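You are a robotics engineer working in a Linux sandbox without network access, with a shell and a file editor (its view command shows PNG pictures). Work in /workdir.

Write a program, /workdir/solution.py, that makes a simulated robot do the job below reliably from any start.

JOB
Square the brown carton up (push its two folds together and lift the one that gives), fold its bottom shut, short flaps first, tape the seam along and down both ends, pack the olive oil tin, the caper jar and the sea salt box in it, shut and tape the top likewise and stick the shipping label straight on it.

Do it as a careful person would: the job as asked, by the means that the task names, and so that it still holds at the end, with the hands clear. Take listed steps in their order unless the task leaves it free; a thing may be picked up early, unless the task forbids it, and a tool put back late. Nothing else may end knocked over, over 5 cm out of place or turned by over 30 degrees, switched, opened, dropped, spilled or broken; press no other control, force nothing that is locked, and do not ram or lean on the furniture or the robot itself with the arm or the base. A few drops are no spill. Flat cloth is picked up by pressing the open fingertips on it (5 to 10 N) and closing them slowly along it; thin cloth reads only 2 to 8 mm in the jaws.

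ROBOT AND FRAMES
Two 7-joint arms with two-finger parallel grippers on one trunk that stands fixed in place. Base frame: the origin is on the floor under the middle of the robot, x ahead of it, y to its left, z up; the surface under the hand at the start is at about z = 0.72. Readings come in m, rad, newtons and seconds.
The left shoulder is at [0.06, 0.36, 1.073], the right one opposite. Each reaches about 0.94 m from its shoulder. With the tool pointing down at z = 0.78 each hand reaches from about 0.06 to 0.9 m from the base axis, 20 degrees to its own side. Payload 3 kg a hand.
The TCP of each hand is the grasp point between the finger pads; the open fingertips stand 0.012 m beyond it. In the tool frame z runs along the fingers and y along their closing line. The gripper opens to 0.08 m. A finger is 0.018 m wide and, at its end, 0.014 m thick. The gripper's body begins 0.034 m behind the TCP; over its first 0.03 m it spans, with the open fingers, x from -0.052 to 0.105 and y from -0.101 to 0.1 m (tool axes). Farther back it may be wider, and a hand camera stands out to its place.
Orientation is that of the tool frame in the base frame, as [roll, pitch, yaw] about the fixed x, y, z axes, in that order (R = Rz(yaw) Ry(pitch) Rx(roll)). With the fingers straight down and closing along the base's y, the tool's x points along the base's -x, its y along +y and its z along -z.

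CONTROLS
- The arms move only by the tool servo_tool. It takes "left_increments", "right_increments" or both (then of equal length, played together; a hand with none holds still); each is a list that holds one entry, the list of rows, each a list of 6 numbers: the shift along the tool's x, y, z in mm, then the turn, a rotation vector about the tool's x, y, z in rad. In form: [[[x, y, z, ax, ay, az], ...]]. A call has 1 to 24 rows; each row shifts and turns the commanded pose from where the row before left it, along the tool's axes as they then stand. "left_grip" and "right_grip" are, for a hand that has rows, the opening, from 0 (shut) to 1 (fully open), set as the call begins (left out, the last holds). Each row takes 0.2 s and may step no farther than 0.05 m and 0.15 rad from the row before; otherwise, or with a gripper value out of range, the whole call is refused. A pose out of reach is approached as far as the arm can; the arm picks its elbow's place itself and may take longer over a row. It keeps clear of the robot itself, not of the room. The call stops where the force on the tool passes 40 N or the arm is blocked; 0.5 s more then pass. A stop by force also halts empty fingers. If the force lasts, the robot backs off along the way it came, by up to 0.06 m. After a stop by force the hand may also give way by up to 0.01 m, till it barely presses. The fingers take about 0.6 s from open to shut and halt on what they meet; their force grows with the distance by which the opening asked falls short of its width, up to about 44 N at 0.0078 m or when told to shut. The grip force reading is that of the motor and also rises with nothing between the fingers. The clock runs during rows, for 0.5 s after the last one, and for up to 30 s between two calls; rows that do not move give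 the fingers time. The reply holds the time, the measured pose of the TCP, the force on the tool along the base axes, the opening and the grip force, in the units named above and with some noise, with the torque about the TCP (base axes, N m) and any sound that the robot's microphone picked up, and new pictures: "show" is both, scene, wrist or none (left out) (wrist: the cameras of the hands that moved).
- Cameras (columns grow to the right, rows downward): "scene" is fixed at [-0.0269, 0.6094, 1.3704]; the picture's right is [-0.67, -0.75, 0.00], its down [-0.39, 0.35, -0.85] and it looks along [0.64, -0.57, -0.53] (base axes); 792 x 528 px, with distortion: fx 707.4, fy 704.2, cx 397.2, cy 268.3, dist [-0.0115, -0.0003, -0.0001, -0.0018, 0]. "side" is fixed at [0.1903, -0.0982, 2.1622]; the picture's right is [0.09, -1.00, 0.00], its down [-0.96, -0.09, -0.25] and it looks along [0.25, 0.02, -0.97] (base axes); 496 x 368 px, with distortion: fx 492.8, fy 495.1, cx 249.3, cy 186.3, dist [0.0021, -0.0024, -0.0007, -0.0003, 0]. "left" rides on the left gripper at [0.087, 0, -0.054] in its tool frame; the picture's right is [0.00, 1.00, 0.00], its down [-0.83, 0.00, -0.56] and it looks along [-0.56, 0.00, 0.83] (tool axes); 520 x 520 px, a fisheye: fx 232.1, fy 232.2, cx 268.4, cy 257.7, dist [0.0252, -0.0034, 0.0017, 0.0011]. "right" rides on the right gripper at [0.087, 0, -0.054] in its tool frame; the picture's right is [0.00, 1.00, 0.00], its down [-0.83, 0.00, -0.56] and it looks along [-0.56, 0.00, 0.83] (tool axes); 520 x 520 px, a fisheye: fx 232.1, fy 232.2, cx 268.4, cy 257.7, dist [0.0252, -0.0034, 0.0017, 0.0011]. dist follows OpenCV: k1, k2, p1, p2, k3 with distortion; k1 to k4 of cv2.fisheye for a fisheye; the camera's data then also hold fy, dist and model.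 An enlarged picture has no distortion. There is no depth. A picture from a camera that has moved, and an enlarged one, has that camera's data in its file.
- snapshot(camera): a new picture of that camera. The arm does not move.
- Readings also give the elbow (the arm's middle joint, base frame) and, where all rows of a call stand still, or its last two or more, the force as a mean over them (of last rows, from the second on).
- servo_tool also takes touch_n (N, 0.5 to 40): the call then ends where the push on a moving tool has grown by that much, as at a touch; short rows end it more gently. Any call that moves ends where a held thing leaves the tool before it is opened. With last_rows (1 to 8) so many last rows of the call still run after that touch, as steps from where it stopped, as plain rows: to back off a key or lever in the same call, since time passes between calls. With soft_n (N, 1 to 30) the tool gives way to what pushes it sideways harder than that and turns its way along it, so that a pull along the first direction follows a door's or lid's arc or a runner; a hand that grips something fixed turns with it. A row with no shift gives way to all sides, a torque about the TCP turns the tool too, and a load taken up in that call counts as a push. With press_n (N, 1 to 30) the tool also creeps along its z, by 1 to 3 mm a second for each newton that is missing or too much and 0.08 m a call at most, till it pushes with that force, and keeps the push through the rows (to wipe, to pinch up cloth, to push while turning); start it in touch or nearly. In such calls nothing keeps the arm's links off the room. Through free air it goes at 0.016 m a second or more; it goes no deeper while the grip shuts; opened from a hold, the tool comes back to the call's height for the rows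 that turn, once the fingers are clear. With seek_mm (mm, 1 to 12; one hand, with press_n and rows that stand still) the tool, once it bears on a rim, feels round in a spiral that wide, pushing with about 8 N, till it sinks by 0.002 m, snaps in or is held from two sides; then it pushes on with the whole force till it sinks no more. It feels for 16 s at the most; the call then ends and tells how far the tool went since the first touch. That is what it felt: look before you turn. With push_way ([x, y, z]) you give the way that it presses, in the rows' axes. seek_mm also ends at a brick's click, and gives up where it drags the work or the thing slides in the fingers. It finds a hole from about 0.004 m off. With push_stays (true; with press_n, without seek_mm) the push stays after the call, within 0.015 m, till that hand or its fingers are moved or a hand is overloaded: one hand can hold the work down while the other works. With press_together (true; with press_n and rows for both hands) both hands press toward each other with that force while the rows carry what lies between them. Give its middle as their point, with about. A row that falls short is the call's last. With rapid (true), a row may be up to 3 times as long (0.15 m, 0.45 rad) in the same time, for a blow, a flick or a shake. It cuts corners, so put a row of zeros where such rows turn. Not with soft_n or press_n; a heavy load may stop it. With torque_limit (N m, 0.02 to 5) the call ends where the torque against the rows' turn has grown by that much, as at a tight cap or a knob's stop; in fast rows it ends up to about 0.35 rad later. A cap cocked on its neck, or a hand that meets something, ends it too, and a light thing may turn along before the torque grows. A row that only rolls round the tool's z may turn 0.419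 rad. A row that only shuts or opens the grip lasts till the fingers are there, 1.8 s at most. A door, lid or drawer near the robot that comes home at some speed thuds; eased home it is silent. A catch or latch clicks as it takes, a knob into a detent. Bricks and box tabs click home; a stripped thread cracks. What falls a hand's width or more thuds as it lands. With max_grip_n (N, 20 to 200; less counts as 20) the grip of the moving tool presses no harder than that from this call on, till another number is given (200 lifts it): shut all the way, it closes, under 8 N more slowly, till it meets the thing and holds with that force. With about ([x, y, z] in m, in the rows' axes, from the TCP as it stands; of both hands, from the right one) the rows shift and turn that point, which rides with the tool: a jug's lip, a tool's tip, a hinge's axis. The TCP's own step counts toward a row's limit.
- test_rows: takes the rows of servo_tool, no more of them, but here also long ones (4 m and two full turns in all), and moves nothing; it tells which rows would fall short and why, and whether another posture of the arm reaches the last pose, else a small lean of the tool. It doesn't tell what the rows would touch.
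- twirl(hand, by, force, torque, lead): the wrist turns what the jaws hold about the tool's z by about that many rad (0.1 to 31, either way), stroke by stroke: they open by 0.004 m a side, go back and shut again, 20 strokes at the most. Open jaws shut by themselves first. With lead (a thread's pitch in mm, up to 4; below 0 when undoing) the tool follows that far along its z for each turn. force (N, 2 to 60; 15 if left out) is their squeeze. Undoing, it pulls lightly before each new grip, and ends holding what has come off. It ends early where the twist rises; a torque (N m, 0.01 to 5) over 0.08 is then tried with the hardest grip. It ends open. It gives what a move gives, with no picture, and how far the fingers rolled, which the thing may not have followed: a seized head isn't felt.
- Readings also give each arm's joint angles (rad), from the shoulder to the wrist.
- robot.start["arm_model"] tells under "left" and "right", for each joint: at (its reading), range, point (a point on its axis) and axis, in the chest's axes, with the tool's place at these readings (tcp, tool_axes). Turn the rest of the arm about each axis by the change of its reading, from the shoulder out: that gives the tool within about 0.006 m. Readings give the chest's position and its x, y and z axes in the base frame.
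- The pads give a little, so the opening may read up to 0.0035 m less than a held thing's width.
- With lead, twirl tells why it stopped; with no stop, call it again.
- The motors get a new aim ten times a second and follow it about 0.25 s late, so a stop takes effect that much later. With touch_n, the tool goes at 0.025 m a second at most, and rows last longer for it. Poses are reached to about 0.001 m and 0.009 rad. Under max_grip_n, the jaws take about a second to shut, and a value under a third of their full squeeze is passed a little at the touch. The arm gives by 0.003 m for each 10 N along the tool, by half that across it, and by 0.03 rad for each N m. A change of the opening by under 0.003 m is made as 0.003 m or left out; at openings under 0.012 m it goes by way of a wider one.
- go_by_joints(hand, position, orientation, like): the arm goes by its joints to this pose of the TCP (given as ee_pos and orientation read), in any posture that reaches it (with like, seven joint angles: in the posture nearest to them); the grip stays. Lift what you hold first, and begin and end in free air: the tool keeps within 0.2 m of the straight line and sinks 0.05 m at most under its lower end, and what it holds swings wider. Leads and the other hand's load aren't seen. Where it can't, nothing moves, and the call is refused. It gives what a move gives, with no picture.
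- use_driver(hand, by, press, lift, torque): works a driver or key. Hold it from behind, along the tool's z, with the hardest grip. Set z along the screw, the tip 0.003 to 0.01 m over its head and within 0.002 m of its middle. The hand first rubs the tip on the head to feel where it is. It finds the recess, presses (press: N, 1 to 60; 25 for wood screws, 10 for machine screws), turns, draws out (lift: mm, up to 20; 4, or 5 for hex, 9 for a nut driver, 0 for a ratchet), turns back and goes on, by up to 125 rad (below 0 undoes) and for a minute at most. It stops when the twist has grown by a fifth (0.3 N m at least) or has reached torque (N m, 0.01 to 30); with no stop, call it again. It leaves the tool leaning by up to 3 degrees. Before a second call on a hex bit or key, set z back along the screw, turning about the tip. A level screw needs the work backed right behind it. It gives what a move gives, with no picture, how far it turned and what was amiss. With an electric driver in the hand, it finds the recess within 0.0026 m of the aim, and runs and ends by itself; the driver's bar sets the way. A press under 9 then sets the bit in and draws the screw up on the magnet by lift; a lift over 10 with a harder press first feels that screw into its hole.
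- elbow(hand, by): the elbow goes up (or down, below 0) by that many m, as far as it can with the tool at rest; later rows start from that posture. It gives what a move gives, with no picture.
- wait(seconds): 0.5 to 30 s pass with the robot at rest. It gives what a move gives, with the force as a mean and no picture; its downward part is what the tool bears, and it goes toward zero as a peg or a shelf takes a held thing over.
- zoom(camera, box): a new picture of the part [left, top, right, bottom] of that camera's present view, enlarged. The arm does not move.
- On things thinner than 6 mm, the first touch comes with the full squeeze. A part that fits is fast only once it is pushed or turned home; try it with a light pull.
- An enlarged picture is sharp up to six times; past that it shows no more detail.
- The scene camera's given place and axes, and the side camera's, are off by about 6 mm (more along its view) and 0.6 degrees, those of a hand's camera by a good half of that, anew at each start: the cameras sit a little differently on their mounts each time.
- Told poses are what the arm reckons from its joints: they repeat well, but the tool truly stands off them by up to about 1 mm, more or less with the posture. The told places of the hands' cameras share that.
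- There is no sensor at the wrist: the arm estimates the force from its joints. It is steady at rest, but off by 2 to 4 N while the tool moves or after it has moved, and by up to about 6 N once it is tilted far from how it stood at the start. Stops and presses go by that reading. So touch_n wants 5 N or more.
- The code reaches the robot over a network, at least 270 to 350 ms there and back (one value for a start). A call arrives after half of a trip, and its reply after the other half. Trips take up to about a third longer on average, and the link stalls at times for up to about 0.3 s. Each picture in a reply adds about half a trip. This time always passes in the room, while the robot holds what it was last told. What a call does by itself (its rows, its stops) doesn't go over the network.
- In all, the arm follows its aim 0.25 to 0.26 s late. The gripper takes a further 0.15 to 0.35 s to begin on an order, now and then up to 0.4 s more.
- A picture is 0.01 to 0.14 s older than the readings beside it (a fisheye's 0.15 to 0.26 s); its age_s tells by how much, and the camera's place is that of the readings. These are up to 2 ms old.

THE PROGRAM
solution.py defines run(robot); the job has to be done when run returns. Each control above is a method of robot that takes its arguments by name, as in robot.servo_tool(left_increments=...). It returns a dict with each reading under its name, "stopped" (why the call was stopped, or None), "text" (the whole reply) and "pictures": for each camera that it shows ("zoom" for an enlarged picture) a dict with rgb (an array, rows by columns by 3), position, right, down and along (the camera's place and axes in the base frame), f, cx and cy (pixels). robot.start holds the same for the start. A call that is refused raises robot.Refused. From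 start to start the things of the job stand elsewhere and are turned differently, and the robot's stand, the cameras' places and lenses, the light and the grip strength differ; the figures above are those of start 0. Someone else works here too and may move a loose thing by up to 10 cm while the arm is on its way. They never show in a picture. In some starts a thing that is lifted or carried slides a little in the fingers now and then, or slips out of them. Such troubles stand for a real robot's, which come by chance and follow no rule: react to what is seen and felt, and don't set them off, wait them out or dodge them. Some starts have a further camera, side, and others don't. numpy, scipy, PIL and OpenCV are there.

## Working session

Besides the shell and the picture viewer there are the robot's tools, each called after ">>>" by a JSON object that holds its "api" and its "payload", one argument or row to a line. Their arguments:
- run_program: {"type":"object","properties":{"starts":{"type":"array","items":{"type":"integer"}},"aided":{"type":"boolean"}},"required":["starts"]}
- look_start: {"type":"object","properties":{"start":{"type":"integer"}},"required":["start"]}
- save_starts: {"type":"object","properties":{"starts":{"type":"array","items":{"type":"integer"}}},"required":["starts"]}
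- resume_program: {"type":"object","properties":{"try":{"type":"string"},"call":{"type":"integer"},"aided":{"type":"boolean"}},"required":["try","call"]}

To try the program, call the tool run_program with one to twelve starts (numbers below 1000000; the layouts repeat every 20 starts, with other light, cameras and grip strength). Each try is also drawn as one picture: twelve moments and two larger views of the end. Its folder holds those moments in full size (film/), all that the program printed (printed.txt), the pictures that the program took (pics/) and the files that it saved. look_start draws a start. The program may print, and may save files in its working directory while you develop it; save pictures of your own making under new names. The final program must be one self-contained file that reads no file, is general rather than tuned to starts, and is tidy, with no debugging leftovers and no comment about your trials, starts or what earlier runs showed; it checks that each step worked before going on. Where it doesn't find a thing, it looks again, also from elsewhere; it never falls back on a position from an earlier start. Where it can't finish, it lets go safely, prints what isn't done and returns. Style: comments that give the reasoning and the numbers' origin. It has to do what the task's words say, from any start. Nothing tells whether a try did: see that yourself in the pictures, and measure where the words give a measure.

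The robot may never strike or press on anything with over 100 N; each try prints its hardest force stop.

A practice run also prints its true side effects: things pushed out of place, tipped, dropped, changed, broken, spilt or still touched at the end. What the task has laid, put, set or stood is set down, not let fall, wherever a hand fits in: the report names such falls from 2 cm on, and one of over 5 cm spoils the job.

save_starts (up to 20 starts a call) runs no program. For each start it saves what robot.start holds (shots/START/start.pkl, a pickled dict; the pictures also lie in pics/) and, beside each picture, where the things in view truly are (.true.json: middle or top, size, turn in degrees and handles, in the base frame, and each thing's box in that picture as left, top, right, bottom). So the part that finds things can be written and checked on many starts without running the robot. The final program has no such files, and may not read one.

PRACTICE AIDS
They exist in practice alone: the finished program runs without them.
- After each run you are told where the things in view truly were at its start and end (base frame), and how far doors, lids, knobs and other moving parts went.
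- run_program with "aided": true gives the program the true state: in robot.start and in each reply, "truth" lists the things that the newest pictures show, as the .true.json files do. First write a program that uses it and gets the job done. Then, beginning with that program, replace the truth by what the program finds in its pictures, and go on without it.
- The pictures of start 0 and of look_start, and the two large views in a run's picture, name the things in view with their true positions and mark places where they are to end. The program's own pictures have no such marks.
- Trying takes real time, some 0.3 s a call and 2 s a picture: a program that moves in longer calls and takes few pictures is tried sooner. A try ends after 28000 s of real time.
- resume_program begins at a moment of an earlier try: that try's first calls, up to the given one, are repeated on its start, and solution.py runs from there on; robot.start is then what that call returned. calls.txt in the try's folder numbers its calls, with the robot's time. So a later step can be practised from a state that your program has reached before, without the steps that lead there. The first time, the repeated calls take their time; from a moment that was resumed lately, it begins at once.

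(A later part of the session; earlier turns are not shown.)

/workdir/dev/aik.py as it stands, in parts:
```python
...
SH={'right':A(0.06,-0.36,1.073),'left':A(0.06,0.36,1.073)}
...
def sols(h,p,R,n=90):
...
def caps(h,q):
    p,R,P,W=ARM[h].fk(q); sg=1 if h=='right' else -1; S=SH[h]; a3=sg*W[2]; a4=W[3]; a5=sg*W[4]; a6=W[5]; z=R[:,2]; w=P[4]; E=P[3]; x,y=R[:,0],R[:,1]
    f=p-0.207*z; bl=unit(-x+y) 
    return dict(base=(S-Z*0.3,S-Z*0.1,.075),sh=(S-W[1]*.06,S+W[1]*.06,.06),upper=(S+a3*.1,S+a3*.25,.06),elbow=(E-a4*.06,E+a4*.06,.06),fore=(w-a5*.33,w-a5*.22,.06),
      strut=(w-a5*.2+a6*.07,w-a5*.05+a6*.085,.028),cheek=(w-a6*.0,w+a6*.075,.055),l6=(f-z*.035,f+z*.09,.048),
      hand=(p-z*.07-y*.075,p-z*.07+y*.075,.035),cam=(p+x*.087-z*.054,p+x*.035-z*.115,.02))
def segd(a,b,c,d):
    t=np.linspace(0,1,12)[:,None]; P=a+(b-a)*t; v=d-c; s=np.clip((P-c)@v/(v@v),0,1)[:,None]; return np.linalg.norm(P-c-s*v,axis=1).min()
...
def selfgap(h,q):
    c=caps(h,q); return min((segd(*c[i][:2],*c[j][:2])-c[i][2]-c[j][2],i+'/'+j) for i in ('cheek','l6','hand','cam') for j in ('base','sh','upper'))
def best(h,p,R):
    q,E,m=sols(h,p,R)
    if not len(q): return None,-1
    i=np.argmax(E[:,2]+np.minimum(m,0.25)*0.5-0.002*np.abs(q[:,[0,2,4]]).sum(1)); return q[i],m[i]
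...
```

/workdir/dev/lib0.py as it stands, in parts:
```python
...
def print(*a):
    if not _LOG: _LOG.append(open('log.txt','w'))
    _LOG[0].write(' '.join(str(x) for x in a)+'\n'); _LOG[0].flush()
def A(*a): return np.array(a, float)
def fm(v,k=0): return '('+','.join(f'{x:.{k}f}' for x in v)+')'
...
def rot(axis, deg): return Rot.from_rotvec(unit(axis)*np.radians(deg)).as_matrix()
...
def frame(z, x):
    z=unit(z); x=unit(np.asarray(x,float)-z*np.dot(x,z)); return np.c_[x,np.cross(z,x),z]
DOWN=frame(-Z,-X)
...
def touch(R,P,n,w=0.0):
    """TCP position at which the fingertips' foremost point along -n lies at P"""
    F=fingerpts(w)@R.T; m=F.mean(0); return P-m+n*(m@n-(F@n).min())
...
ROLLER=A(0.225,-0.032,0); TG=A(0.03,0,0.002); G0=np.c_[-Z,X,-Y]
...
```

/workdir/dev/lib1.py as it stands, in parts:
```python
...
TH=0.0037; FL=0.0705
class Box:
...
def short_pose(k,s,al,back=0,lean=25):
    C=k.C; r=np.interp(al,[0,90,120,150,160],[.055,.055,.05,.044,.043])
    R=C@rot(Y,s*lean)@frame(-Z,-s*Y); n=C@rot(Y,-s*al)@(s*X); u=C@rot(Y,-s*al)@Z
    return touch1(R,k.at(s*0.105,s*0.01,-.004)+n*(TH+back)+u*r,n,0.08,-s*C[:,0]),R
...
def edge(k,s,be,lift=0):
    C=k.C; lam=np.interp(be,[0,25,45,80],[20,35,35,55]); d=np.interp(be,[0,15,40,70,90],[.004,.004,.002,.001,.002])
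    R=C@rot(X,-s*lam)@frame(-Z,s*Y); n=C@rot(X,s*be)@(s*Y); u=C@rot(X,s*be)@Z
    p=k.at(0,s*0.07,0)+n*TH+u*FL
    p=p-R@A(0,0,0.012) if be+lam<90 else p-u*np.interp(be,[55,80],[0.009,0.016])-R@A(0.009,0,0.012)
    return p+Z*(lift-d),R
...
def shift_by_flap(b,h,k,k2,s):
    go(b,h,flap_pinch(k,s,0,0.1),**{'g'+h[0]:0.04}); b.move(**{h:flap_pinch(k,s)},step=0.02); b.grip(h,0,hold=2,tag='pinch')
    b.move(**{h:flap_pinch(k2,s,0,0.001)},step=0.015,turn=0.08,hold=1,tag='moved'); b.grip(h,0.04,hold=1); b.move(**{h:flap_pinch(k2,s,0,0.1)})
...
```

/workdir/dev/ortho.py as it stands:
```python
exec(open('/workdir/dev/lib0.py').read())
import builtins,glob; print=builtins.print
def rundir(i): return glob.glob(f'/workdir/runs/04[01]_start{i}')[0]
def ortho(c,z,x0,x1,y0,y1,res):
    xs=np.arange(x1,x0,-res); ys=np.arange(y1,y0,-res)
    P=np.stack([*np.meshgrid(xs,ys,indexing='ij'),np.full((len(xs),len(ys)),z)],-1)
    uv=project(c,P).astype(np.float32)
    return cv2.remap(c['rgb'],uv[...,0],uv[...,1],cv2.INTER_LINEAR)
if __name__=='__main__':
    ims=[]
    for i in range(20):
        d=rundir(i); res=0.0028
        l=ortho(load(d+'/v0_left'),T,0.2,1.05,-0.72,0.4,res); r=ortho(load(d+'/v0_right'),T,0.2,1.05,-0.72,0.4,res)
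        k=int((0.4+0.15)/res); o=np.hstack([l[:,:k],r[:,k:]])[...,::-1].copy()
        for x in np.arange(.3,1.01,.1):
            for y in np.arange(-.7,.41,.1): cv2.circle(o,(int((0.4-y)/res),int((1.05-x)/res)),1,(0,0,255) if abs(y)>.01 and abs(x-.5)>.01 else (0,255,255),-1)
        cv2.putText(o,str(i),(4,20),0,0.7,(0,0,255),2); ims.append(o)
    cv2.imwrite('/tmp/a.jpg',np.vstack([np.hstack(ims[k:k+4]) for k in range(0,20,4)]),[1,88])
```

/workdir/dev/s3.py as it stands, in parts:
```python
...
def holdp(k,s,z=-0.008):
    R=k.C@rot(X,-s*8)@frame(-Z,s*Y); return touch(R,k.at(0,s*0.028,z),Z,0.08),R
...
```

View /tmp/a.jpg

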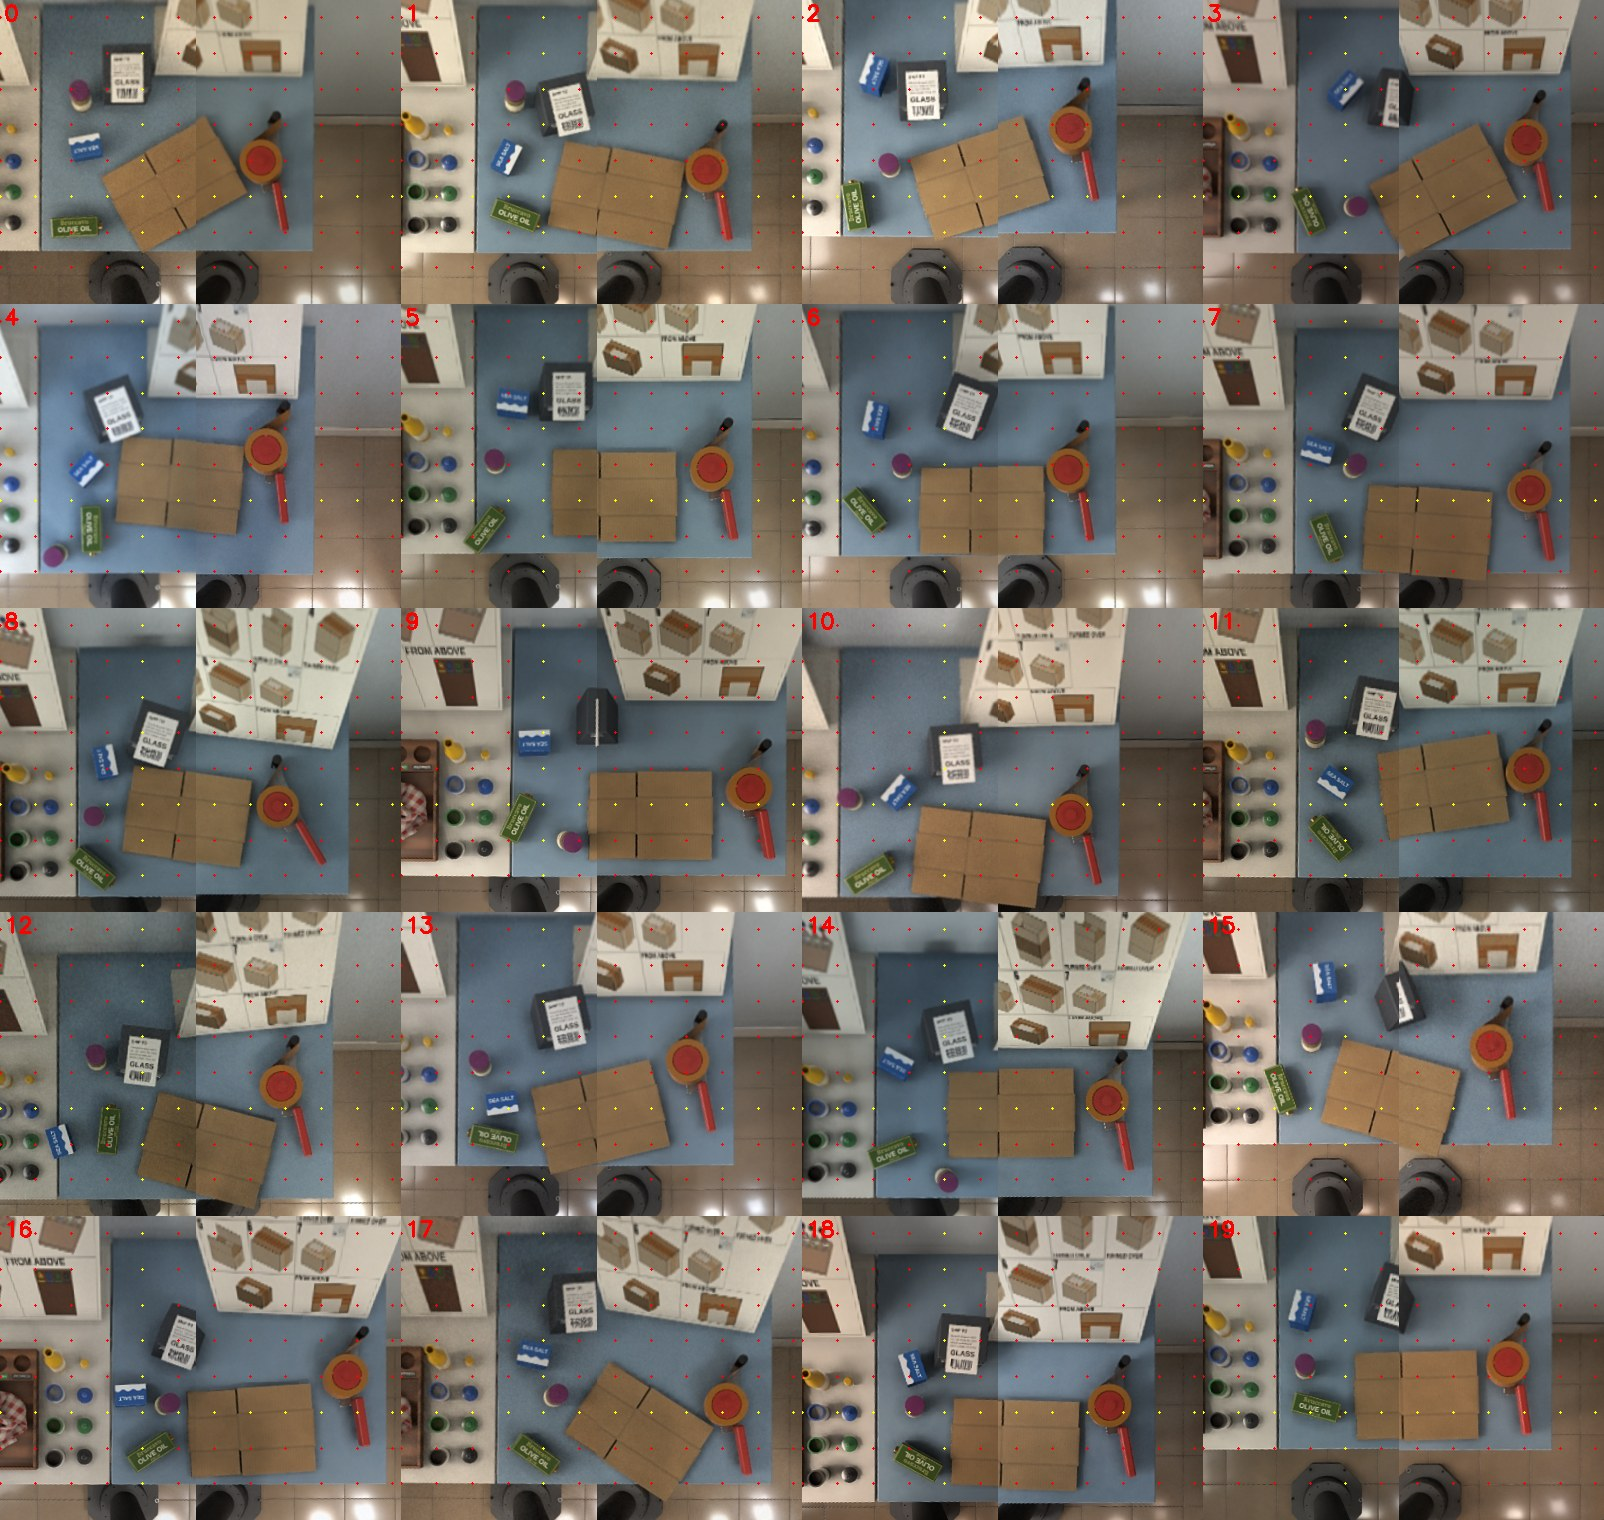

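```bash
cd /workdir/dev; cat kin.py | head -50; cat s3.py; ls -la --time-style=full-iso ../runs/040_start0/calls.txt ../runs/040_start5/calls.txt ../runs/040_start11/calls.txt ../runs/040_start0/solution.py ../runs/041_start12/solution.py ../runs/039_start5/calls.txt
```

```text
import numpy as np, pickle, sys
from scipy.spatial.transform import Rotation as Rot
sys.path.insert(0,'/workdir/dev')
import builtins
from lib0 import A,unit,rot,frame,X,Y,Z,DOWN,down,fm
S=pickle.load(open('/workdir/shots/6/start.pkl','rb'))
CH=np.array([0,0,1.073])
def rodr(a,t):
    K=np.array([[0,-a[2],a[1]],[a[2],0,-a[0]],[-a[1],a[0],0]]); return np.eye(3)+np.sin(t)*K+(1-np.cos(t))*K@K
class Arm:
    def __init__(s,h):
        m=S['arm_model'][h]; s.h=h; s.at=np.array(m['at']); s.lim=np.array(m['range']); s.pt=np.array(m['point'])+CH
        s.ax=np.array([unit(a) for a in m['axis']]); s.tcp=np.array(m['tcp'])+CH; s.R=Rot.from_matrix(np.array(m['tool_axes']).T).as_matrix()
    def fk(s,q):
        R=np.eye(3); t=np.zeros(3); P=[];W=[]
        for i in range(7):
            P.append(R@s.pt[i]+t); W.append(R@s.ax[i])
            Ri=rodr(s.ax[i],q[i]-s.at[i]); t=t+R@(s.pt[i]-Ri@s.pt[i]); R=R@Ri
        return R@s.tcp+t,R@s.R,np.array(P),np.array(W)
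    def ik(s,p,R,q,it=60,null=0.05):
        q=q.copy(); mid=s.lim.mean(1); half=(s.lim[:,1]-s.lim[:,0])/2
        for k in range(it):
            p0,R0,P,W=s.fk(q); e=np.r_[p-p0,0.3*Rot.from_matrix(R@R0.T).as_rotvec()]
            J=np.r_[np.cross(W,p0-P).T,0.3*W.T]
            Ji=J.T@np.linalg.inv(J@J.T+1e-4*np.eye(6))
            g=-null*((q-mid)/half)**5*8 if k<it-8 else np.zeros(7)
            d=Ji@e+(np.eye(7)-Ji@J)@g
            d*=min(1,0.3/ (np.abs(d).max()+1e-9)); q=np.clip(q+d,s.lim[:,0],s.lim[:,1])
            if np.abs(d).max()<1e-4: break
        p0,R0,P,W=s.fk(q)
        return q,np.linalg.norm(p-p0)+0.3*np.linalg.norm(Rot.from_matrix(R@R0.T).as_rotvec())
    def margin(s,q): return np.minimum(q-s.lim[:,0],s.lim[:,1]-q)
    def follow(s,poses,q=None,step=0.04,turn=0.15,it=12):
        """track straight segments, as servo rows do; returns [(q,err,minmargin)] at each pose"""
        q=s.at.copy() if q is None else q; out=[]
        p0,R0=s.fk(q)[:2]
        for p,R in poses:
            rv=Rot.from_matrix(R0.T@R).as_rotvec(); n=int(max(np.linalg.norm(p-p0)/step,np.linalg.norm(rv)/turn))+1; worst=0; mm=9
            for j in range(1,n+1):
                q,e=s.ik(p0+(p-p0)*j/n,R0@Rot.from_rotvec(rv*j/n).as_matrix(),q,it); worst=max(worst,e); mm=min(mm,s.margin(q).min())
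            out.append((q,worst,mm)); p0,R0=p,R
        return out
ARM={h:Arm(h) for h in ('left','right')}
def show(h,poses,q=None,names=None):
    a=ARM[h]
    for i,(q,e,m) in enumerate(a.follow(poses,q)):
        P=a.fk(q)[2]
        builtins.print(names[i] if names else i,h[0],'err%.3f'%e,'mm%.2f'%m,'j%d'%(a.margin(q).argmin()+1),fm(q,2),'elb',fm(P[3],2),'wr',fm(P[4],2))
    return q
from s2 import *
E=0.1087; r=0.012
def G(l,rr):
    ql,ml=best('left',*l); qr,mr=best('right',*rr)
    if ql is None or qr is None: return -0.999
    if min(ml,mr)<0.08: return -0.888
    return min(gap(ql,qr)[0],selfgap('left',ql)[0],selfgap('right',qr)[0])
def holdp(k,s,z=-0.008):
    R=k.C@rot(X,-s*8)@frame(-Z,s*Y); return touch(R,k.at(0,s*0.028,z),Z,0.08),R
def both(k):
    Rl=k.C@rot(Y,-25)@frame(-Z,-X); return touch(Rl,k.at(-0.085,0,TH),Z,0.05),Rl
def side(k):
    Rl=k.C@rot(X,-40)@frame(-Z,Y); return touch(Rl,k.at(0,0.055,TH),Z,0.08),Rl
g=lambda k,x,z,lean:gunpose(k.at(x,0,z+TH),lean,k.C)
PH=dict(
 shortLn=lambda k:[(short_pose(k,-1,a),short_pose(k,1,a)) for a in (0,60,130)],
 shortRn=lambda k:[(short_pose(k,1,a),short_pose(k,-1,a)) for a in (0,60,130)],
 holdR=lambda k:[(edge(k,1,a),holdp(k,-1)) for a in (0,20,38)],
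 holdL=lambda k:[(holdp(k,1),edge(k,-1,a)) for a in (0,20,38)],
 edgeLR=lambda k:[(edge(k,1,38),edge(k,-1,0)),(edge(k,1,45),edge(k,-1,45)),(edge(k,1,90),edge(k,-1,90))],
 start=lambda k:[(both(k),g(k,E+r,-.055,-10)),(both(k),g(k,0.05,r,0))],
 side=lambda k:[(side(k),g(k,0.05,r,0)),(side(k),g(k,-0.04,r,15)),(side(k),g(k,-E-r,-.055,44))])
if __name__=='__main__':
 for top in (0.892,0.821):
  for c in ((.45,-.2),(.5,-.2),(.5,-.3),(.5,-.1)):
    print(top,c,'yaw     '+''.join(f'{y:6d}' for y in (-30,-15,0,12,25,35,45,60,90)))
    for n,f in PH.items():
        print(f'{n:>26s}',''.join(f'{min(G(*x) for x in f(Box(c,yaw,top)))*1000:6.0f}' for yaw in (-30,-15,0,12,25,35,45,60,90)))
  break
-rw-r--r-- 1 agent agent  2615 1970-01-01 00:00:00.000000000 +0000 ../runs/039_start5/calls.txt
-rw-r--r-- 1 agent agent    38 1970-01-01 00:00:00.000000000 +0000 ../runs/040_start0/calls.txt
-rw-r--r-- 1 agent agent 14340 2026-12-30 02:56:56.114828022 +0000 ../runs/040_start0/solution.py
-rw-r--r-- 1 agent agent    38 1970-01-01 00:00:00.000000000 +0000 ../runs/040_start11/calls.txt
-rw-r--r-- 1 agent agent    38 1970-01-01 00:00:00.000000000 +0000 ../runs/040_start5/calls.txt
-rw-r--r-- 1 agent agent 14340 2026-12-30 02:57:42.089130822 +0000 ../runs/041_start12/solution.py
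```

```bash
cd /workdir/dev; cat s2.py | head -8; cat > s7.py <<'E'
from s3 import *
def gp(k,x,z,lean,tilt,u=0.035):
    Gw=k.C@rot(Y,-lean)@G0; P=k.at(x,0,z+TH); o=P-Gw@ROLLER
    return o+Gw@A(u,0,0.004),Gw@rot(Y,-tilt)@DOWN,o,Gw
def guncaps(o,Gw):
    at=lambda *v:o+Gw@A(*v)
    return dict(handle=(at(-.055,0,0),at(.06,0,0),.018),roll=(at(.119,.025,0),at(.121,.025,0),.058),nose=(at(.17,-.01,0),at(.225,-.032,0),.03))
def mind(Aa,Bb): return min((segd(*a[:2],*b[:2])-a[2]-b[2],i+'/'+j) for i,a in Aa.items() for j,b in Bb.items())
PATH=[(E+r+.012,-.035,-25),(E,r,-25),(.05,r,-15),(-.03,r,10),(-E,r,35),(-E-r,0,52),(-E-r,-.065,52)]
def track(h,poses):
    """best-margin continuous family by dynamic programming"""
    prev=None; hist=[]
    for p,R in poses:
        q,El,m=sols(h,p,R,60); ok=El[:,2]>1.12; q,El,m=q[ok],El[ok],m[ok]
        if not len(q): return None,-1
        sc=np.minimum(m,0.3)+0.1*(El[:,2]-1.4)
        if prev is not None:
            d=np.abs(q[:,None]-prev[0][None]).max(2); v=np.where(d<0.9,prev[1][None]-0.01*d,-9); j=v.argmax(1); sc=np.minimum(sc,v.max(1))+1e-3*sc
        else: j=None
        prev=(q,sc); hist.append((q,j,m))
    i=prev[1].argmax()
    if prev[1][i]<-1: return None,-2
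    out=[];mm=9
    for q,j,m in hist[::-1]:
        out.append(q[i]); mm=min(mm,m[i])
        if j is not None: i=j[i]
    return out[::-1],mm
def right_only(k,tilt):
    Ps=[gp(k,*w,tilt) for w in PATH]; qs,m=track('right',[P[:2] for P in Ps])
    if qs is None: return m/10,-0.99
    S=SH['right']; g=9
    for q,P in zip(qs,Ps):
        Rc=caps('right',q); Gc=guncaps(*P[2:]); own=dict(S=(S,S+Z*.001,.12),upper=Rc['upper'],base=Rc['base'])
        g=min(g,mind(own,{**Gc,'cam':Rc['cam'],'hand':Rc['hand']})[0],selfgap('right',q)[0],mind({x:Rc[x] for x in('fore','strut','elbow')},Gc)[0])
    return m,g
if __name__=='__main__':
  import sys
  tilt=int(sys.argv[1]); ys=(-90,-75,-60,-45,-30,-15,0,15,30,45,60,75,90,105)
  for top in (0.892,0.821):
    print('tilt',tilt,'top',top,''.join(f'{y:8d}' for y in ys))
    for c in ((.44,-.1),(.44,-.2),(.44,-.3),(.49,-.1),(.49,-.2),(.49,-.3),(.54,-.1),(.54,-.2),(.54,-.3)):
        s=f'{c}    '
        for yaw in ys:
            m,g_=right_only(Box(c,yaw,top),tilt); s+=f' {m*100:3.0f}/{g_*1000:<3.0f}' if m>0 else '     -  '
        print(s)
E
(python3 s7.py 0 > /tmp/o0 & python3 s7.py 30 > /tmp/o30; wait); cat /tmp/o0 /tmp/o30
```

```text
from aik import *
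exec(open('lib0.py').read().split("def run(robot)")[0].split('_LOG=[]')[0]); from lib0 import touch,touch1,up,gunpose,ROLLER,TG,G0,T
exec(open('lib1.py').read())
def fol(h,poses): return ARM[h].follow(poses)[-1][0]
if __name__=='__main__':
  for c,yaw,d in (((.5,-.2),0,-.043),((.5,-.2),12,-.024),((.5,-.2),25,0.002),((.5,-.2),45,.026),((.5,-.1),12,-.048),((.5,-.1),25,-.028),((.5,-.1),45,.012)):
    k=Box(c,yaw,0.892); C=k.C; y=C[:,1]; R=C@rot(X,8)@frame(-Z,-Y)
    hold=(touch(R,k.at(0,-0.028,-.008),Z,0.08),R); e=shift(edge(k,1,0),y*d)
tilt 0 top 0.892      -90     -75     -60     -45     -30     -15       0      15      30      45      60      75      90     105
(0.44, -0.1)         -       -       -       -       -       -       -       -    26/3    33/19   37/83      -       -       -  
(0.44, -0.2)         -       -       -       -       -       -       -    12/-49  29/-35  38/30   68/105  44/75   44/19   29/12 
(0.44, -0.3)         -       -       -       -       -       -     6/-77  26/-62  44/6    44/88   73/79   48/28   31/2    35/32 
(0.49, -0.1)         -       -       -       -       -     2/-1      -       -    26/44      -       -       -       -       -  
(0.49, -0.2)         -       -       -       -       -       -       -    24/-0   30/15   38/76      -       -       -    32/-2 
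(0.49, -0.3)         -       -       -       -       -       -    16/-28  29/-15  38/45   58/110  43/76   42/15   30/14   29/18 
(0.54, -0.1)         -       -       -       -       -    13/34      -    14/22      -       -       -       -       -       -  
(0.54, -0.2)         -       -       -       -     4/5       -       -    28/49      -       -       -       -       -       -  
(0.54, -0.3)         -       -       -       -       -       -    25/22   31/34      -       -       -       -       -       -  
tilt 0 top 0.821      -90     -75     -60     -45     -30     -15       0      15      30      45      60      75      90     105
(0.44, -0.1)         -       -       -       -     0/30      -       -       -    27/11   36/26      -       -       -       -  
(0.44, -0.2)         -       -       -       -       -       -       -    15/-36  30/-25  51/36   51/116  58/95   46/41   37/27 
(0.44, -0.3)         -       -       -       -       -       -     9/-60  26/-49  47/14   72/94   50/91   50/51   37/15   40/59 
(0.49, -0.1)      11/48      -       -       -     6/52    5/29      -     5/-3      -       -       -       -       -       -  
(0.49, -0.2)         -       -       -       -       -       -       -    27/8    33/22      -       -       -       -       -  
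(0.49, -0.3)         -       -       -       -       -       -    18/-17  26/-6   56/51      -       -       -    40/38      -  
(0.54, -0.1)       5/88      -       -       -    15/83   16/64    0/41      -       -       -       -       -       -       -  
(0.54, -0.2)         -       -       -     1/59    6/34      -     0/41      -       -       -       -       -       -       -  
(0.54, -0.3)         -       -       -     1/21      -       -    27/29      -       -       -       -       -       -       -  
tilt 30 top 0.892      -90     -75     -60     -45     -30     -15       0      15      30      45      60      75      90     105
(0.44, -0.1)       4/6    22/60   30/89   27/141   5/83      -       -       -       -    26/15      -       -       -    37/84 
(0.44, -0.2)       7/15   12/28   15/121  16/72      -       -       -       -    17/-39  27/30   58/112  84/106  89/113  70/87 
(0.44, -0.3)       9/49   10/107   8/65      -       -       -       -    12/-65  26/6    51/88   81/103  93/112  75/95   61/89 
(0.49, -0.1)      20/56   34/117  30/125  38/163     -       -       -       -       -       -       -       -       -       -  
(0.49, -0.2)      18/46   29/87   28/78    6/85      -       -       -       -    26/10      -       -       -    39/88   56/63 
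(0.49, -0.3)      20/54   22/64   22/83      -       -       -       -    19/-20  28/45   57/106  36/118  80/111  67/81   43/69 
(0.54, -0.1)      31/110  30/177  38/146  19/119     -       -       -       -       -       -       -       -       -       -  
(0.54, -0.2)      35/114  30/117  32/172     -       -       -       -       -       -       -       -       -       -       -  
(0.54, -0.3)      31/104  30/83   10/44      -       -       -       -       -       -       -       -       -    52/57      -  
tilt 30 top 0.821      -90     -75     -60     -45     -30     -15       0      15      30      45      60      75      90     105
(0.44, -0.1)       6/12   25/72   27/86   26/82      -       -       -       -       -    28/18      -       -       -    63/108
(0.44, -0.2)         -     7/17   20/72      -       -       -       -       -    15/-33  27/36   57/116  79/122  86/120  86/115
(0.44, -0.3)         -    13/50      -       -       -       -       -    10/-58  30/14   51/94   77/110  97/118  86/119  68/108
(0.49, -0.1)      10/55   30/109  32/120  10/85      -       -       -       -       -       -       -       -       -       -  
(0.49, -0.2)      23/69   25/74   25/70      -       -       -       -       -    10/13      -       -       -    63/108  55/90 
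(0.49, -0.3)      15/43   22/59      -       -       -       -       -    16/-16  34/50   61/111  64/124  76/116  82/107  53/92 
(0.54, -0.1)      13/102  35/151  35/160     -       -       -       -       -       -       -       -       -       -       -  
(0.54, -0.2)      24/109  31/120  29/95      -       -       -       -       -       -       -       -       -       -       -  
(0.54, -0.3)      30/89   30/91      -       -       -       -       -       -       -       -       -       -    51/85      -  
```

```bash
cd /workdir/dev; cat > s8.py <<'E'
from s3 import *
def G2(l,rr):
    ql,ml=best('left',*l); qr,mr=best('right',*rr)
    if ql is None or qr is None: return -0.999
    if min(ml,mr)<0.08: return -0.888
    return min(gap(ql,qr)[0],selfgap('left',ql)[0],selfgap('right',qr)[0])
PH=dict(
 short=lambda k:[(short_pose(k,1,a),short_pose(k,-1,a)) for a in (0,60,130)],
 Rhold_far=lambda k:[(edge(k,1,a),holdp(k,-1)) for a in (0,20,38)],
 Lhold_near=lambda k:[(holdp(k,1),edge(k,-1,a)) for a in (0,20,38)],
 Lhold_far=lambda k:[(holdp(k,-1),edge(k,1,a)) for a in (0,20,38)],
 Rhold_near=lambda k:[(edge(k,-1,a),holdp(k,1)) for a in (0,20,38)],
 LnearRfar=lambda k:[(edge(k,1,38),edge(k,-1,0)),(edge(k,1,0),edge(k,-1,38)),(edge(k,1,45),edge(k,-1,45)),(edge(k,1,90),edge(k,-1,90))],
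 LfarRnear=lambda k:[(edge(k,-1,38),edge(k,1,0)),(edge(k,-1,0),edge(k,1,38)),(edge(k,-1,45),edge(k,1,45)),(edge(k,-1,90),edge(k,1,90))])
ys=(45,60,75,90,105,120,135,150)
for top in (0.892,):
  for c in ((.45,-.2),(.5,-.2),(.5,-.1),(.55,-.2)):
    print(top,c,'yaw     '+''.join(f'{y:6d}' for y in ys))
    for n,f in PH.items():
        print(f'{n:>26s}',''.join(f'{min(G2(*x) for x in f(Box(c,yaw,top)))*1000:6.0f}' for yaw in ys))
E
python3 s8.py
```

```text
0.892 (0.45, -0.2) yaw         45    60    75    90   105   120   135   150
                     short     69  -888    69    69    69    69    69    69
                 Rhold_far    -26   -32   -27   -46   -77   -56   -50   -50
                Lhold_near     20    21    28    29    -3   -24   -31   -30
                 Lhold_far    -34     4    19  -888    20    26  -888    39
                Rhold_near   -999  -999  -999    40    40    40    40    40
                 LnearRfar     69    69    43    25     3    -5    -5     6
                 LfarRnear   -999  -999  -999  -999  -888    58  -888    69
0.892 (0.5, -0.2) yaw         45    60    75    90   105   120   135   150
                     short     69    69    69    69    69    69    69    69
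                 Rhold_far    -26   -32   -27   -44   -80   -57   -47   -44
                Lhold_near     20    21    28    34     2   -18   -30   -30
                 Lhold_far    -40    -1    15     4    23    31    39    39
                Rhold_near   -999  -999  -999  -999    40    40    40    40
                 LnearRfar     69    69    56    29     3   -16   -15  -999
                 LfarRnear   -999  -999  -999  -999  -999    69    69    70
0.892 (0.5, -0.1) yaw         45    60    75    90   105   120   135   150
                     short     69    69    69    69    69    69    69    69
                 Rhold_far    -12   -29   -31   -34   -66   -79   -47   -40
                Lhold_near     24    20    23    28    10   -15   -36   -33
                 Lhold_far    -42   -13     7    23    35    40    39    39
                Rhold_near   -999  -999    40    40    40    40    40    40
                 LnearRfar     69    69    46    30     2   -23   -34   -26
                 LfarRnear   -999  -999  -999    70    70    70    69    69
0.892 (0.55, -0.2) yaw         45    60    75    90   105   120   135   150
                     short     69    69    69    69    69    69    69    69
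                 Rhold_far    -26   -32   -34   -39   -76   -54   -41  -999
                Lhold_near     21    21    28    36    14    -8   -26   -30
                 Lhold_far    -46    -1    11    28    40    31    39    39
                Rhold_near   -999  -999  -999  -999  -999    40    40    40
                 LnearRfar     69    69    62    23     3   -12   -24  -999
                 LfarRnear   -999  -999  -999  -999  -999  -999    70    70
```

```bash
cd /workdir/dev; sed -i 's/Gw@rot(Y,-tilt)@DOWN,o,Gw/Gw@rot(Y,-tilt)@down(FLIP),o,Gw/; s/^from s3 import \*/from s3 import *\nimport os; FLIP=int(os.environ.get("FLIP",180))/' s7.py; sed -i 's/ys=(-90,-75,-60,-45,-30,-15,0,15,30,45,60,75,90,105)/ys=(-120,-105,-90,-75,-60,-45,-30,-15,0,15,30,45)/' s7.py; (python3 s7.py 10 > /tmp/o0 & python3 s7.py 25 > /tmp/o30; wait); cat /tmp/o0 /tmp/o30
```

```text
tilt 10 top 0.892     -120    -105     -90     -75     -60     -45     -30     -15       0      15      30      45
(0.44, -0.1)         -       -       -       -       -    13/61    2/43      -       -       -       -    27/19 
(0.44, -0.2)         -       -       -     5/45      -       -       -       -       -       -    14/-35  39/30 
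(0.44, -0.3)         -       -       -     4/33      -       -       -       -       -     9/-62  29/6    29/88 
(0.49, -0.1)         -       -       -       -       -    12/91      -       -       -       -    13/44      -  
(0.49, -0.2)         -       -       -       -       -     4/55      -       -       -       -    25/15      -  
(0.49, -0.3)         -       -    13/62      -     3/49      -       -       -       -    17/-15  29/45   58/126
(0.54, -0.1)         -       -       -     2/130     -    12/125     -       -       -     1/55      -       -  
(0.54, -0.2)         -       -       -       -    12/98    0/63      -       -       -    10/49      -       -  
(0.54, -0.3)         -       -       -       -     7/56      -       -       -       -    26/34      -       -  
tilt 10 top 0.821     -120    -105     -90     -75     -60     -45     -30     -15       0      15      30      45
(0.44, -0.1)         -       -       -       -       -       -       -       -       -       -       -    27/26 
(0.44, -0.2)         -       -       -       -       -       -       -       -       -       -    14/-25  44/36 
(0.44, -0.3)         -       -       -       -       -       -       -       -       -     9/-49  29/14   49/94 
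(0.49, -0.1)         -       -       -       -       -       -       -       -       -       -       -       -  
(0.49, -0.2)         -       -       -       -       -       -       -       -       -       -    25/22      -  
(0.49, -0.3)         -       -       -       -       -       -       -       -       -    17/-6   47/51      -  
(0.54, -0.1)         -       -       -       -       -       -       -       -       -       -       -       -  
(0.54, -0.2)         -       -       -       -       -       -       -       -       -       -       -       -  
(0.54, -0.3)         -       -       -       -       -       -       -       -       -       -       -       -  
tilt 25 top 0.892     -120    -105     -90     -75     -60     -45     -30     -15       0      15      30      45
(0.44, -0.1)         -       -     5/12   21/64   29/91   28/126     -       -       -       -       -    14/19 
(0.44, -0.2)         -       -     2/50   11/30   24/103     -       -       -       -       -     1/-35  29/30 
(0.44, -0.3)         -       -     1/1    14/82      -       -       -       -       -       -    25/6    49/88 
(0.49, -0.1)       1/-2      -    17/51   31/105  35/154  32/99      -       -       -       -       -       -  
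(0.49, -0.2)         -     3/8    19/58   28/89   30/124     -       -       -       -       -    12/15      -  
(0.49, -0.3)         -    12/58   19/57   28/113   7/38      -       -       -       -     4/-15  33/45   29/109
(0.54, -0.1)      15/30    2/22   25/93   29/152  37/170  33/114     -       -       -       -       -       -  
(0.54, -0.2)         -    14/45   31/97   34/159  33/99      -       -       -       -       -       -       -  
(0.54, -0.3)       3/17   22/68   29/106  30/136     -       -       -       -       -       -       -       -  
tilt 25 top 0.821     -120    -105     -90     -75     -60     -45     -30     -15       0      15      30      45
(0.44, -0.1)         -       -       -       -    22/74   25/82      -       -       -       -       -    14/26 
(0.44, -0.2)         -       -       -     6/21   16/53    0/32      -       -       -       -     1/-25  30/36 
(0.44, -0.3)         -       -       -    10/35      -       -       -       -       -       -    25/14   29/94 
(0.49, -0.1)         -       -       -     4/98   31/113  14/92      -       -       -       -       -       -  
(0.49, -0.2)         -       -       -    22/71   22/66      -       -       -       -       -    11/22      -  
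(0.49, -0.3)         -       -    14/46   19/72    0/13      -       -       -       -     4/-6   33/51   42/130
(0.54, -0.1)         -       -       -     8/144  29/165   6/139     -       -       -       -       -       -  
(0.54, -0.2)         -       -     3/96   33/113  20/101     -       -       -       -       -       -       -  
(0.54, -0.3)         -       -    19/87   28/91      -       -       -       -       -       -       -       -  
```

```bash
cd /workdir/dev; cat > s9.py <<'E'
import os; os.environ['FLIP']='0'
from s7 import *
def diag(k,x,lam,az=45,z=0):
    R=k.C@rot(Z,-az)@rot(Y,-lam)@frame(-Z,-X); return touch(R,k.at(x,0,TH+z),Z,0.08),R
def sidep(k,lam=45):
    Rl=k.C@rot(X,-lam)@frame(-Z,Y); return touch(Rl,k.at(0,0.055,TH),Z,0.08),Rl
def full(k,tilt,u=0.04):
    Ps=[gp(k,*w,tilt,u) for w in PATH]; qs=[];m=9
    for P in Ps:
        q,El,mg=sols('right',*P[:2],60)
        if not len(q): return None
        i=np.argmax(El[:,2]+np.minimum(mg,0.25)*0.5+np.minimum(q[:,3],1.2)*0.3); qs.append(q[i]); m=min(m,mg[i])
    S=SH['right']; g=9; RC=[]
    for q,P in zip(qs,Ps):
        Rc=caps('right',q); Gc=guncaps(*P[2:]); own=dict(S=(S,S+Z*.001,.12),upper=Rc['upper'],base=Rc['base']); RC.append({**Rc,**Gc})
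        g=min(g,mind(own,{**Gc,'cam':Rc['cam'],'hand':Rc['hand']})[0],selfgap('right',q)[0],mind({x:Rc[x] for x in('fore','strut','elbow')},Gc)[0])
    out=[min(q[3] for q in qs),m,g]
    for P,idx in ((diag(k,-.04,45),(0,1,2)),(sidep(k),(2,3,4,5,6))):
        ql,ml=best('left',*P)
        out.append(min(mind(caps('left',ql),RC[i])[0] for i in idx) if ql is not None and ml>.1 else -.099)
    return out
if __name__=='__main__':
  import sys
  tilt=int(sys.argv[1]); ys=(30,40,50,60,70)
  for top in (0.892,0.821):
    print('tilt',tilt,'top',top,''.join(f'{y:20d}' for y in ys))
    for cx in (.43,.46,.49):
      for cy in (-.1,-.15,-.2,-.25,-.3):
        s=f'{cx:.2f} {cy:.2f} '
        for yaw in ys:
            o=full(Box((cx,cy),yaw,top),tilt); s+=f'|{o[0]:4.1f}{o[1]*100:3.0f}{o[2]*1000:4.0f}{o[3]*1000:4.0f}{o[4]*1000:4.0f}' if o else '|'+' '*19
        print(s)
E
(python3 s9.py 0 > /tmp/o0 & python3 s9.py 12 > /tmp/o30; wait); cat /tmp/o0; head -16 /tmp/o30
```

```text
tilt 0 top 0.892                   30                  40                  50                  60                  70
0.43 -0.10 | 1.4 12  -3  67  35| 1.2 29  -2  60  35| 1.1 50  27  58  35| 0.9 58  73 -23  35| 0.8 49  90 -40  35
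0.43 -0.15 | 1.5 17 -32  67  35| 1.3 36 -13  67  35| 1.2 54  30  21  35| 1.1 68  83 -32  35| 1.1 58  83 -26  35
0.43 -0.20 | 1.5 25 -45  67  35| 1.4 43  -4  20  35| 1.3 61  48 -21  35| 1.2 78  93 -39  35| 1.2 68  83 -20  35
0.43 -0.25 | 1.5 34 -32  64  35| 1.4 52  20  34  35| 1.3 70  75   6  35| 1.3 74  90  -7  35| 1.3 68  69 -20  35
0.43 -0.30 | 1.5 45  -1  41  35| 1.4 63  54  16  35| 1.4 77  94 -11  35| 1.3 71  75  -6  35| 1.3 64  57  -7  35
0.46 -0.10 | 1.2 19  20  67  35| 1.0 38  26  59  35| 0.8 49  57  17  35|                   |                   
0.46 -0.15 | 1.3 26  -6  67  35| 1.1 44  17  67  35| 1.0 58  60  -0  35| 0.9 49  94 -20  35| 0.8 39  77 -48  35
0.46 -0.20 | 1.3 33 -15  67  35| 1.2 51  24  20  35| 1.1 58  75   3  35| 1.0 58  87 -31  35| 1.0 58  73 -62  35
0.46 -0.25 | 1.4 41  -5  67  35| 1.2 60  45  24  35| 1.2 68  93 -18  35| 1.1 68  82 -41  35| 1.1 64  58 -49  35
0.46 -0.30 | 1.3 52  21  -1  35| 1.2 71  75 -37  35| 1.2 68  88 -13  35| 1.2 67  64 -28  35| 1.2 59  46 -41  35
0.49 -0.10 | 1.0 26  44  67  35| 0.7 39  54  52  35|                   |                   |                   
0.49 -0.15 | 1.1 33  22  67  35| 0.9 49  47  45  35| 0.6 29  89  -4  35|                   |                   
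0.49 -0.20 | 1.1 39  15  67  35| 1.0 58  52  -3  35| 0.8 49  96 -25  35| 0.7 27  82 -45  35|                   
0.49 -0.25 | 1.2 49  23  21  35| 1.0 58  70   1  35| 0.9 58  91 -62  35| 0.8 49  70 -68  35| 0.8 47  59 -94  35
0.49 -0.30 | 1.1 58  45  33  35| 1.0 58  97  -4  35| 1.0 58  81 -56  35| 0.9 58  67 -77  35| 0.9 56  43 -99  35
tilt 0 top 0.821                   30                  40                  50                  60                  70
0.43 -0.10 | 1.4 13   6  67  35| 1.2 31   6  67  35| 1.0 50  33  46  35| 0.9 46  78  19  35| 0.7 32 115 -23  35
0.43 -0.15 | 1.4 19 -22  67  35| 1.3 36  -4  67  35| 1.1 55  37  22  35| 1.1 58  88  25  35| 1.0 54 100 -12  35
0.43 -0.20 | 1.4 25 -33  67  35| 1.3 43   4  26  35| 1.2 61  54  43  35| 1.2 67 108  23  35| 1.1 64 102   8  35
0.43 -0.25 | 1.5 34 -22  67  35| 1.4 52  27  54  35| 1.3 70  81  32  35| 1.3 74 111  24  35| 1.2 74  90  10  35
0.43 -0.30 | 1.5 46   7  52  35| 1.4 63  60  49  35| 1.3 78 110  40  35| 1.3 78  96  27  35| 1.3 76  80  33  35
0.46 -0.10 | 1.2 22  27  67  35| 1.0 39  32  67  35| 0.7 35  62  40  35|                   |                   
0.46 -0.15 | 1.2 26   2  64  35| 1.1 45  24  67  35| 0.9 48  65  41  35| 0.8 33 116   0  35| 0.6 18 105 -52  35
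0.46 -0.20 | 1.3 33  -6  67  35| 1.2 52  30  67  35| 1.0 58  80  21  35| 0.9 53 118 -23  35| 0.9 50  90 -43  35
0.46 -0.25 | 1.3 42   3  67  35| 1.2 60  50  34  35| 1.1 64 104  -2  35| 1.0 61 100 -16  35| 1.0 59  78 -21  35
0.46 -0.30 | 1.3 52  28  52  35| 1.2 69  80  33  35| 1.1 65 107  11  35| 1.1 63  96   1  35| 1.1 66  76  -8  35
0.49 -0.10 | 0.9 30  50  67  35|                   |                   |                   |                   
0.49 -0.15 | 1.0 34  29  67  35| 0.8 36  53  67  35|                   |                   |                   
0.49 -0.20 | 1.1 40  22  67  35| 0.9 47  58  41  35| 0.7 32 107 -12  35|                   |                   
0.49 -0.25 | 1.1 50  30  37  35| 0.9 55  76  -9  35| 0.8 43 118 -24  35| 0.7 30  87 -45  35| 0.7 27  76 -78  35
0.49 -0.30 | 1.1 60  51  45  35| 1.0 55 102  -9  35| 0.9 43 111 -18  35| 0.8 47  84 -58  35| 0.9 46  63 -99  35
tilt 12 top 0.892                   30                  40                  50                  60                  70
0.43 -0.10 | 1.3  1 -11  67  35| 1.2 21  -2  67  35| 1.0 38  27  25  35| 0.8 49  73  -2  35| 0.6 28 109 -33  35
0.43 -0.15 | 1.4  7 -32  67  35| 1.2 26 -13  57  35| 1.1 45  30   6  35| 1.0 58  83   5  35| 1.0 58 104 -30  35
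0.43 -0.20 | 1.4 17 -45  51  35| 1.3 34  -4  13  35| 1.2 53  48 -14  35| 1.2 68 103   2  35| 1.1 78 102 -27  35
0.43 -0.25 | 1.4 25 -32  59  35| 1.3 43  20  29  35| 1.3 41  75  10  35| 1.2 80 107 -17  35| 1.2 82  95  -8  35
0.43 -0.30 | 1.4 37  -1  44  35| 1.3 55  54  -1  35| 1.3 73 101   2  35| 1.3 84  99   6  35| 1.3 78  83   6  35
0.46 -0.10 | 1.1  8  16  67  35| 0.9 27  26  67  35| 0.5 19  57 -18  35|                   |                   
0.46 -0.15 | 1.2 15  -6  67  35| 1.0 33  17  44  35| 0.9 49  60  19  35| 0.7 39 111 -23  35|                   
0.46 -0.20 | 1.2 23 -15  58  35| 1.1 41  24  40  35| 1.0 58  75   3  35| 0.9 58 109 -38  35| 0.9 58  96 -61  35
0.46 -0.25 | 1.3 32  -5  57  35| 1.2 51  45  14  35| 1.1 68  99 -18  35| 1.0 68 102 -34  35| 1.0 75  86 -49  35
0.46 -0.30 | 1.2 43  21   1  35| 1.2 62  75  12  35| 1.1 68 106 -10  35| 1.1 78  91 -30  35| 1.1 75  75 -32  35
0.49 -0.10 | 0.9 16  43  67  35|                   |                   |                   |                   
0.49 -0.15 | 1.0 23  22  67  35| 0.7 29  47  40  35|                   |                   |                   
0.49 -0.20 | 1.0 29  15  46  35| 0.8 49  52  18  35| 0.5 28 102 -28  35|                   |                   
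0.49 -0.25 | 1.0 38  23  41  35| 0.9 58  70 -21  35| 0.8 49 110 -41  35| 0.7 46  96 -89  35| 0.7 43  76-106  35
0.49 -0.30 | 1.0 50  45  40  35| 0.9 58  98 -18  35| 0.8 58 101 -61  35| 0.8 57  91 -76  35| 0.9 61  75 -99  35
```

```bash
cd /workdir/dev
cat > lib2.py <<'E'
E=0.1087; RR=0.012
TG=A(0.04,0,0.002)
def gunp(k,x,z,lean):
    Gw=k.C@rot(Y,-lean)@G0
    return k.at(x,0,z+TH)+Gw@(TG-ROLLER),Gw@DOWN
def diag(k,z,x=-0.04,lam=45,az=50):
    R=k.C@rot(Z,-az)@rot(Y,-lam)@frame(-Z,-X)
    R=k.C@rot(Z,-az)@rot(Y,-lam)@frame(-Z,-X)@rot(Z,180) if (R[:,0]@Z)<0 else R
    return touch(R,k.at(x,0,TH+z),Z,0.08),R
def sidep(k,z,lam=40):
    R=k.C@rot(X,-lam)@frame(-Z,-Y); return touch(R,k.at(0,0.055,TH+z),Z,0.08),R
E
cat > /tmp/t.py <<'E'
import os,sys; sys.path.insert(0,'/workdir/dev'); os.chdir('/workdir/dev')
from s3 import *
exec(open('lib2.py').read())
k=Box((.48,-.2),40,.892)
for nm,R in (('camdown',k.C@rot(Z,-50)@rot(Y,-45)@frame(-Z,-X)),('camup',k.C@rot(Z,-50)@rot(Y,-45)@frame(-Z,X)),('side camdn',k.C@rot(X,-40)@frame(-Z,Y)),('side camup',k.C@rot(X,-40)@frame(-Z,-Y))):
    print(nm,'x',fm(R[:,0],2),'z',fm(R[:,2],2),best('left',k.at(-.04,0,.01),R))
E
python3 /tmp/t.py
```

```text
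camdown x (-0.70,0.12,-0.71) z (0.70,-0.12,-0.71) (array([ 1.4872,  0.6218, -0.5168,  1.8644, -0.9851,  0.392 ,  1.8197]), np.float64(0.2572889887640457))
camup x (0.70,-0.12,0.71) z (0.70,-0.12,-0.71) (array([ 1.1123,  0.5626, -0.0812,  1.8342, -1.2656,  0.5628, -1.2035]), np.float64(1.1387903541891666))
side camdn x (-0.49,0.59,-0.64) z (0.41,-0.49,-0.77) (array([ 1.1927,  0.5776, -0.2197,  2.0486, -0.0321, -0.1642,  0.2116]), np.float64(0.4117560112044567))
side camup x (0.49,-0.59,0.64) z (0.41,-0.49,-0.77) (array([ 1.1928,  0.5776, -0.2179,  2.0487, -0.0211, -0.1642, -2.9402]), np.float64(0.4117410460085229))
```

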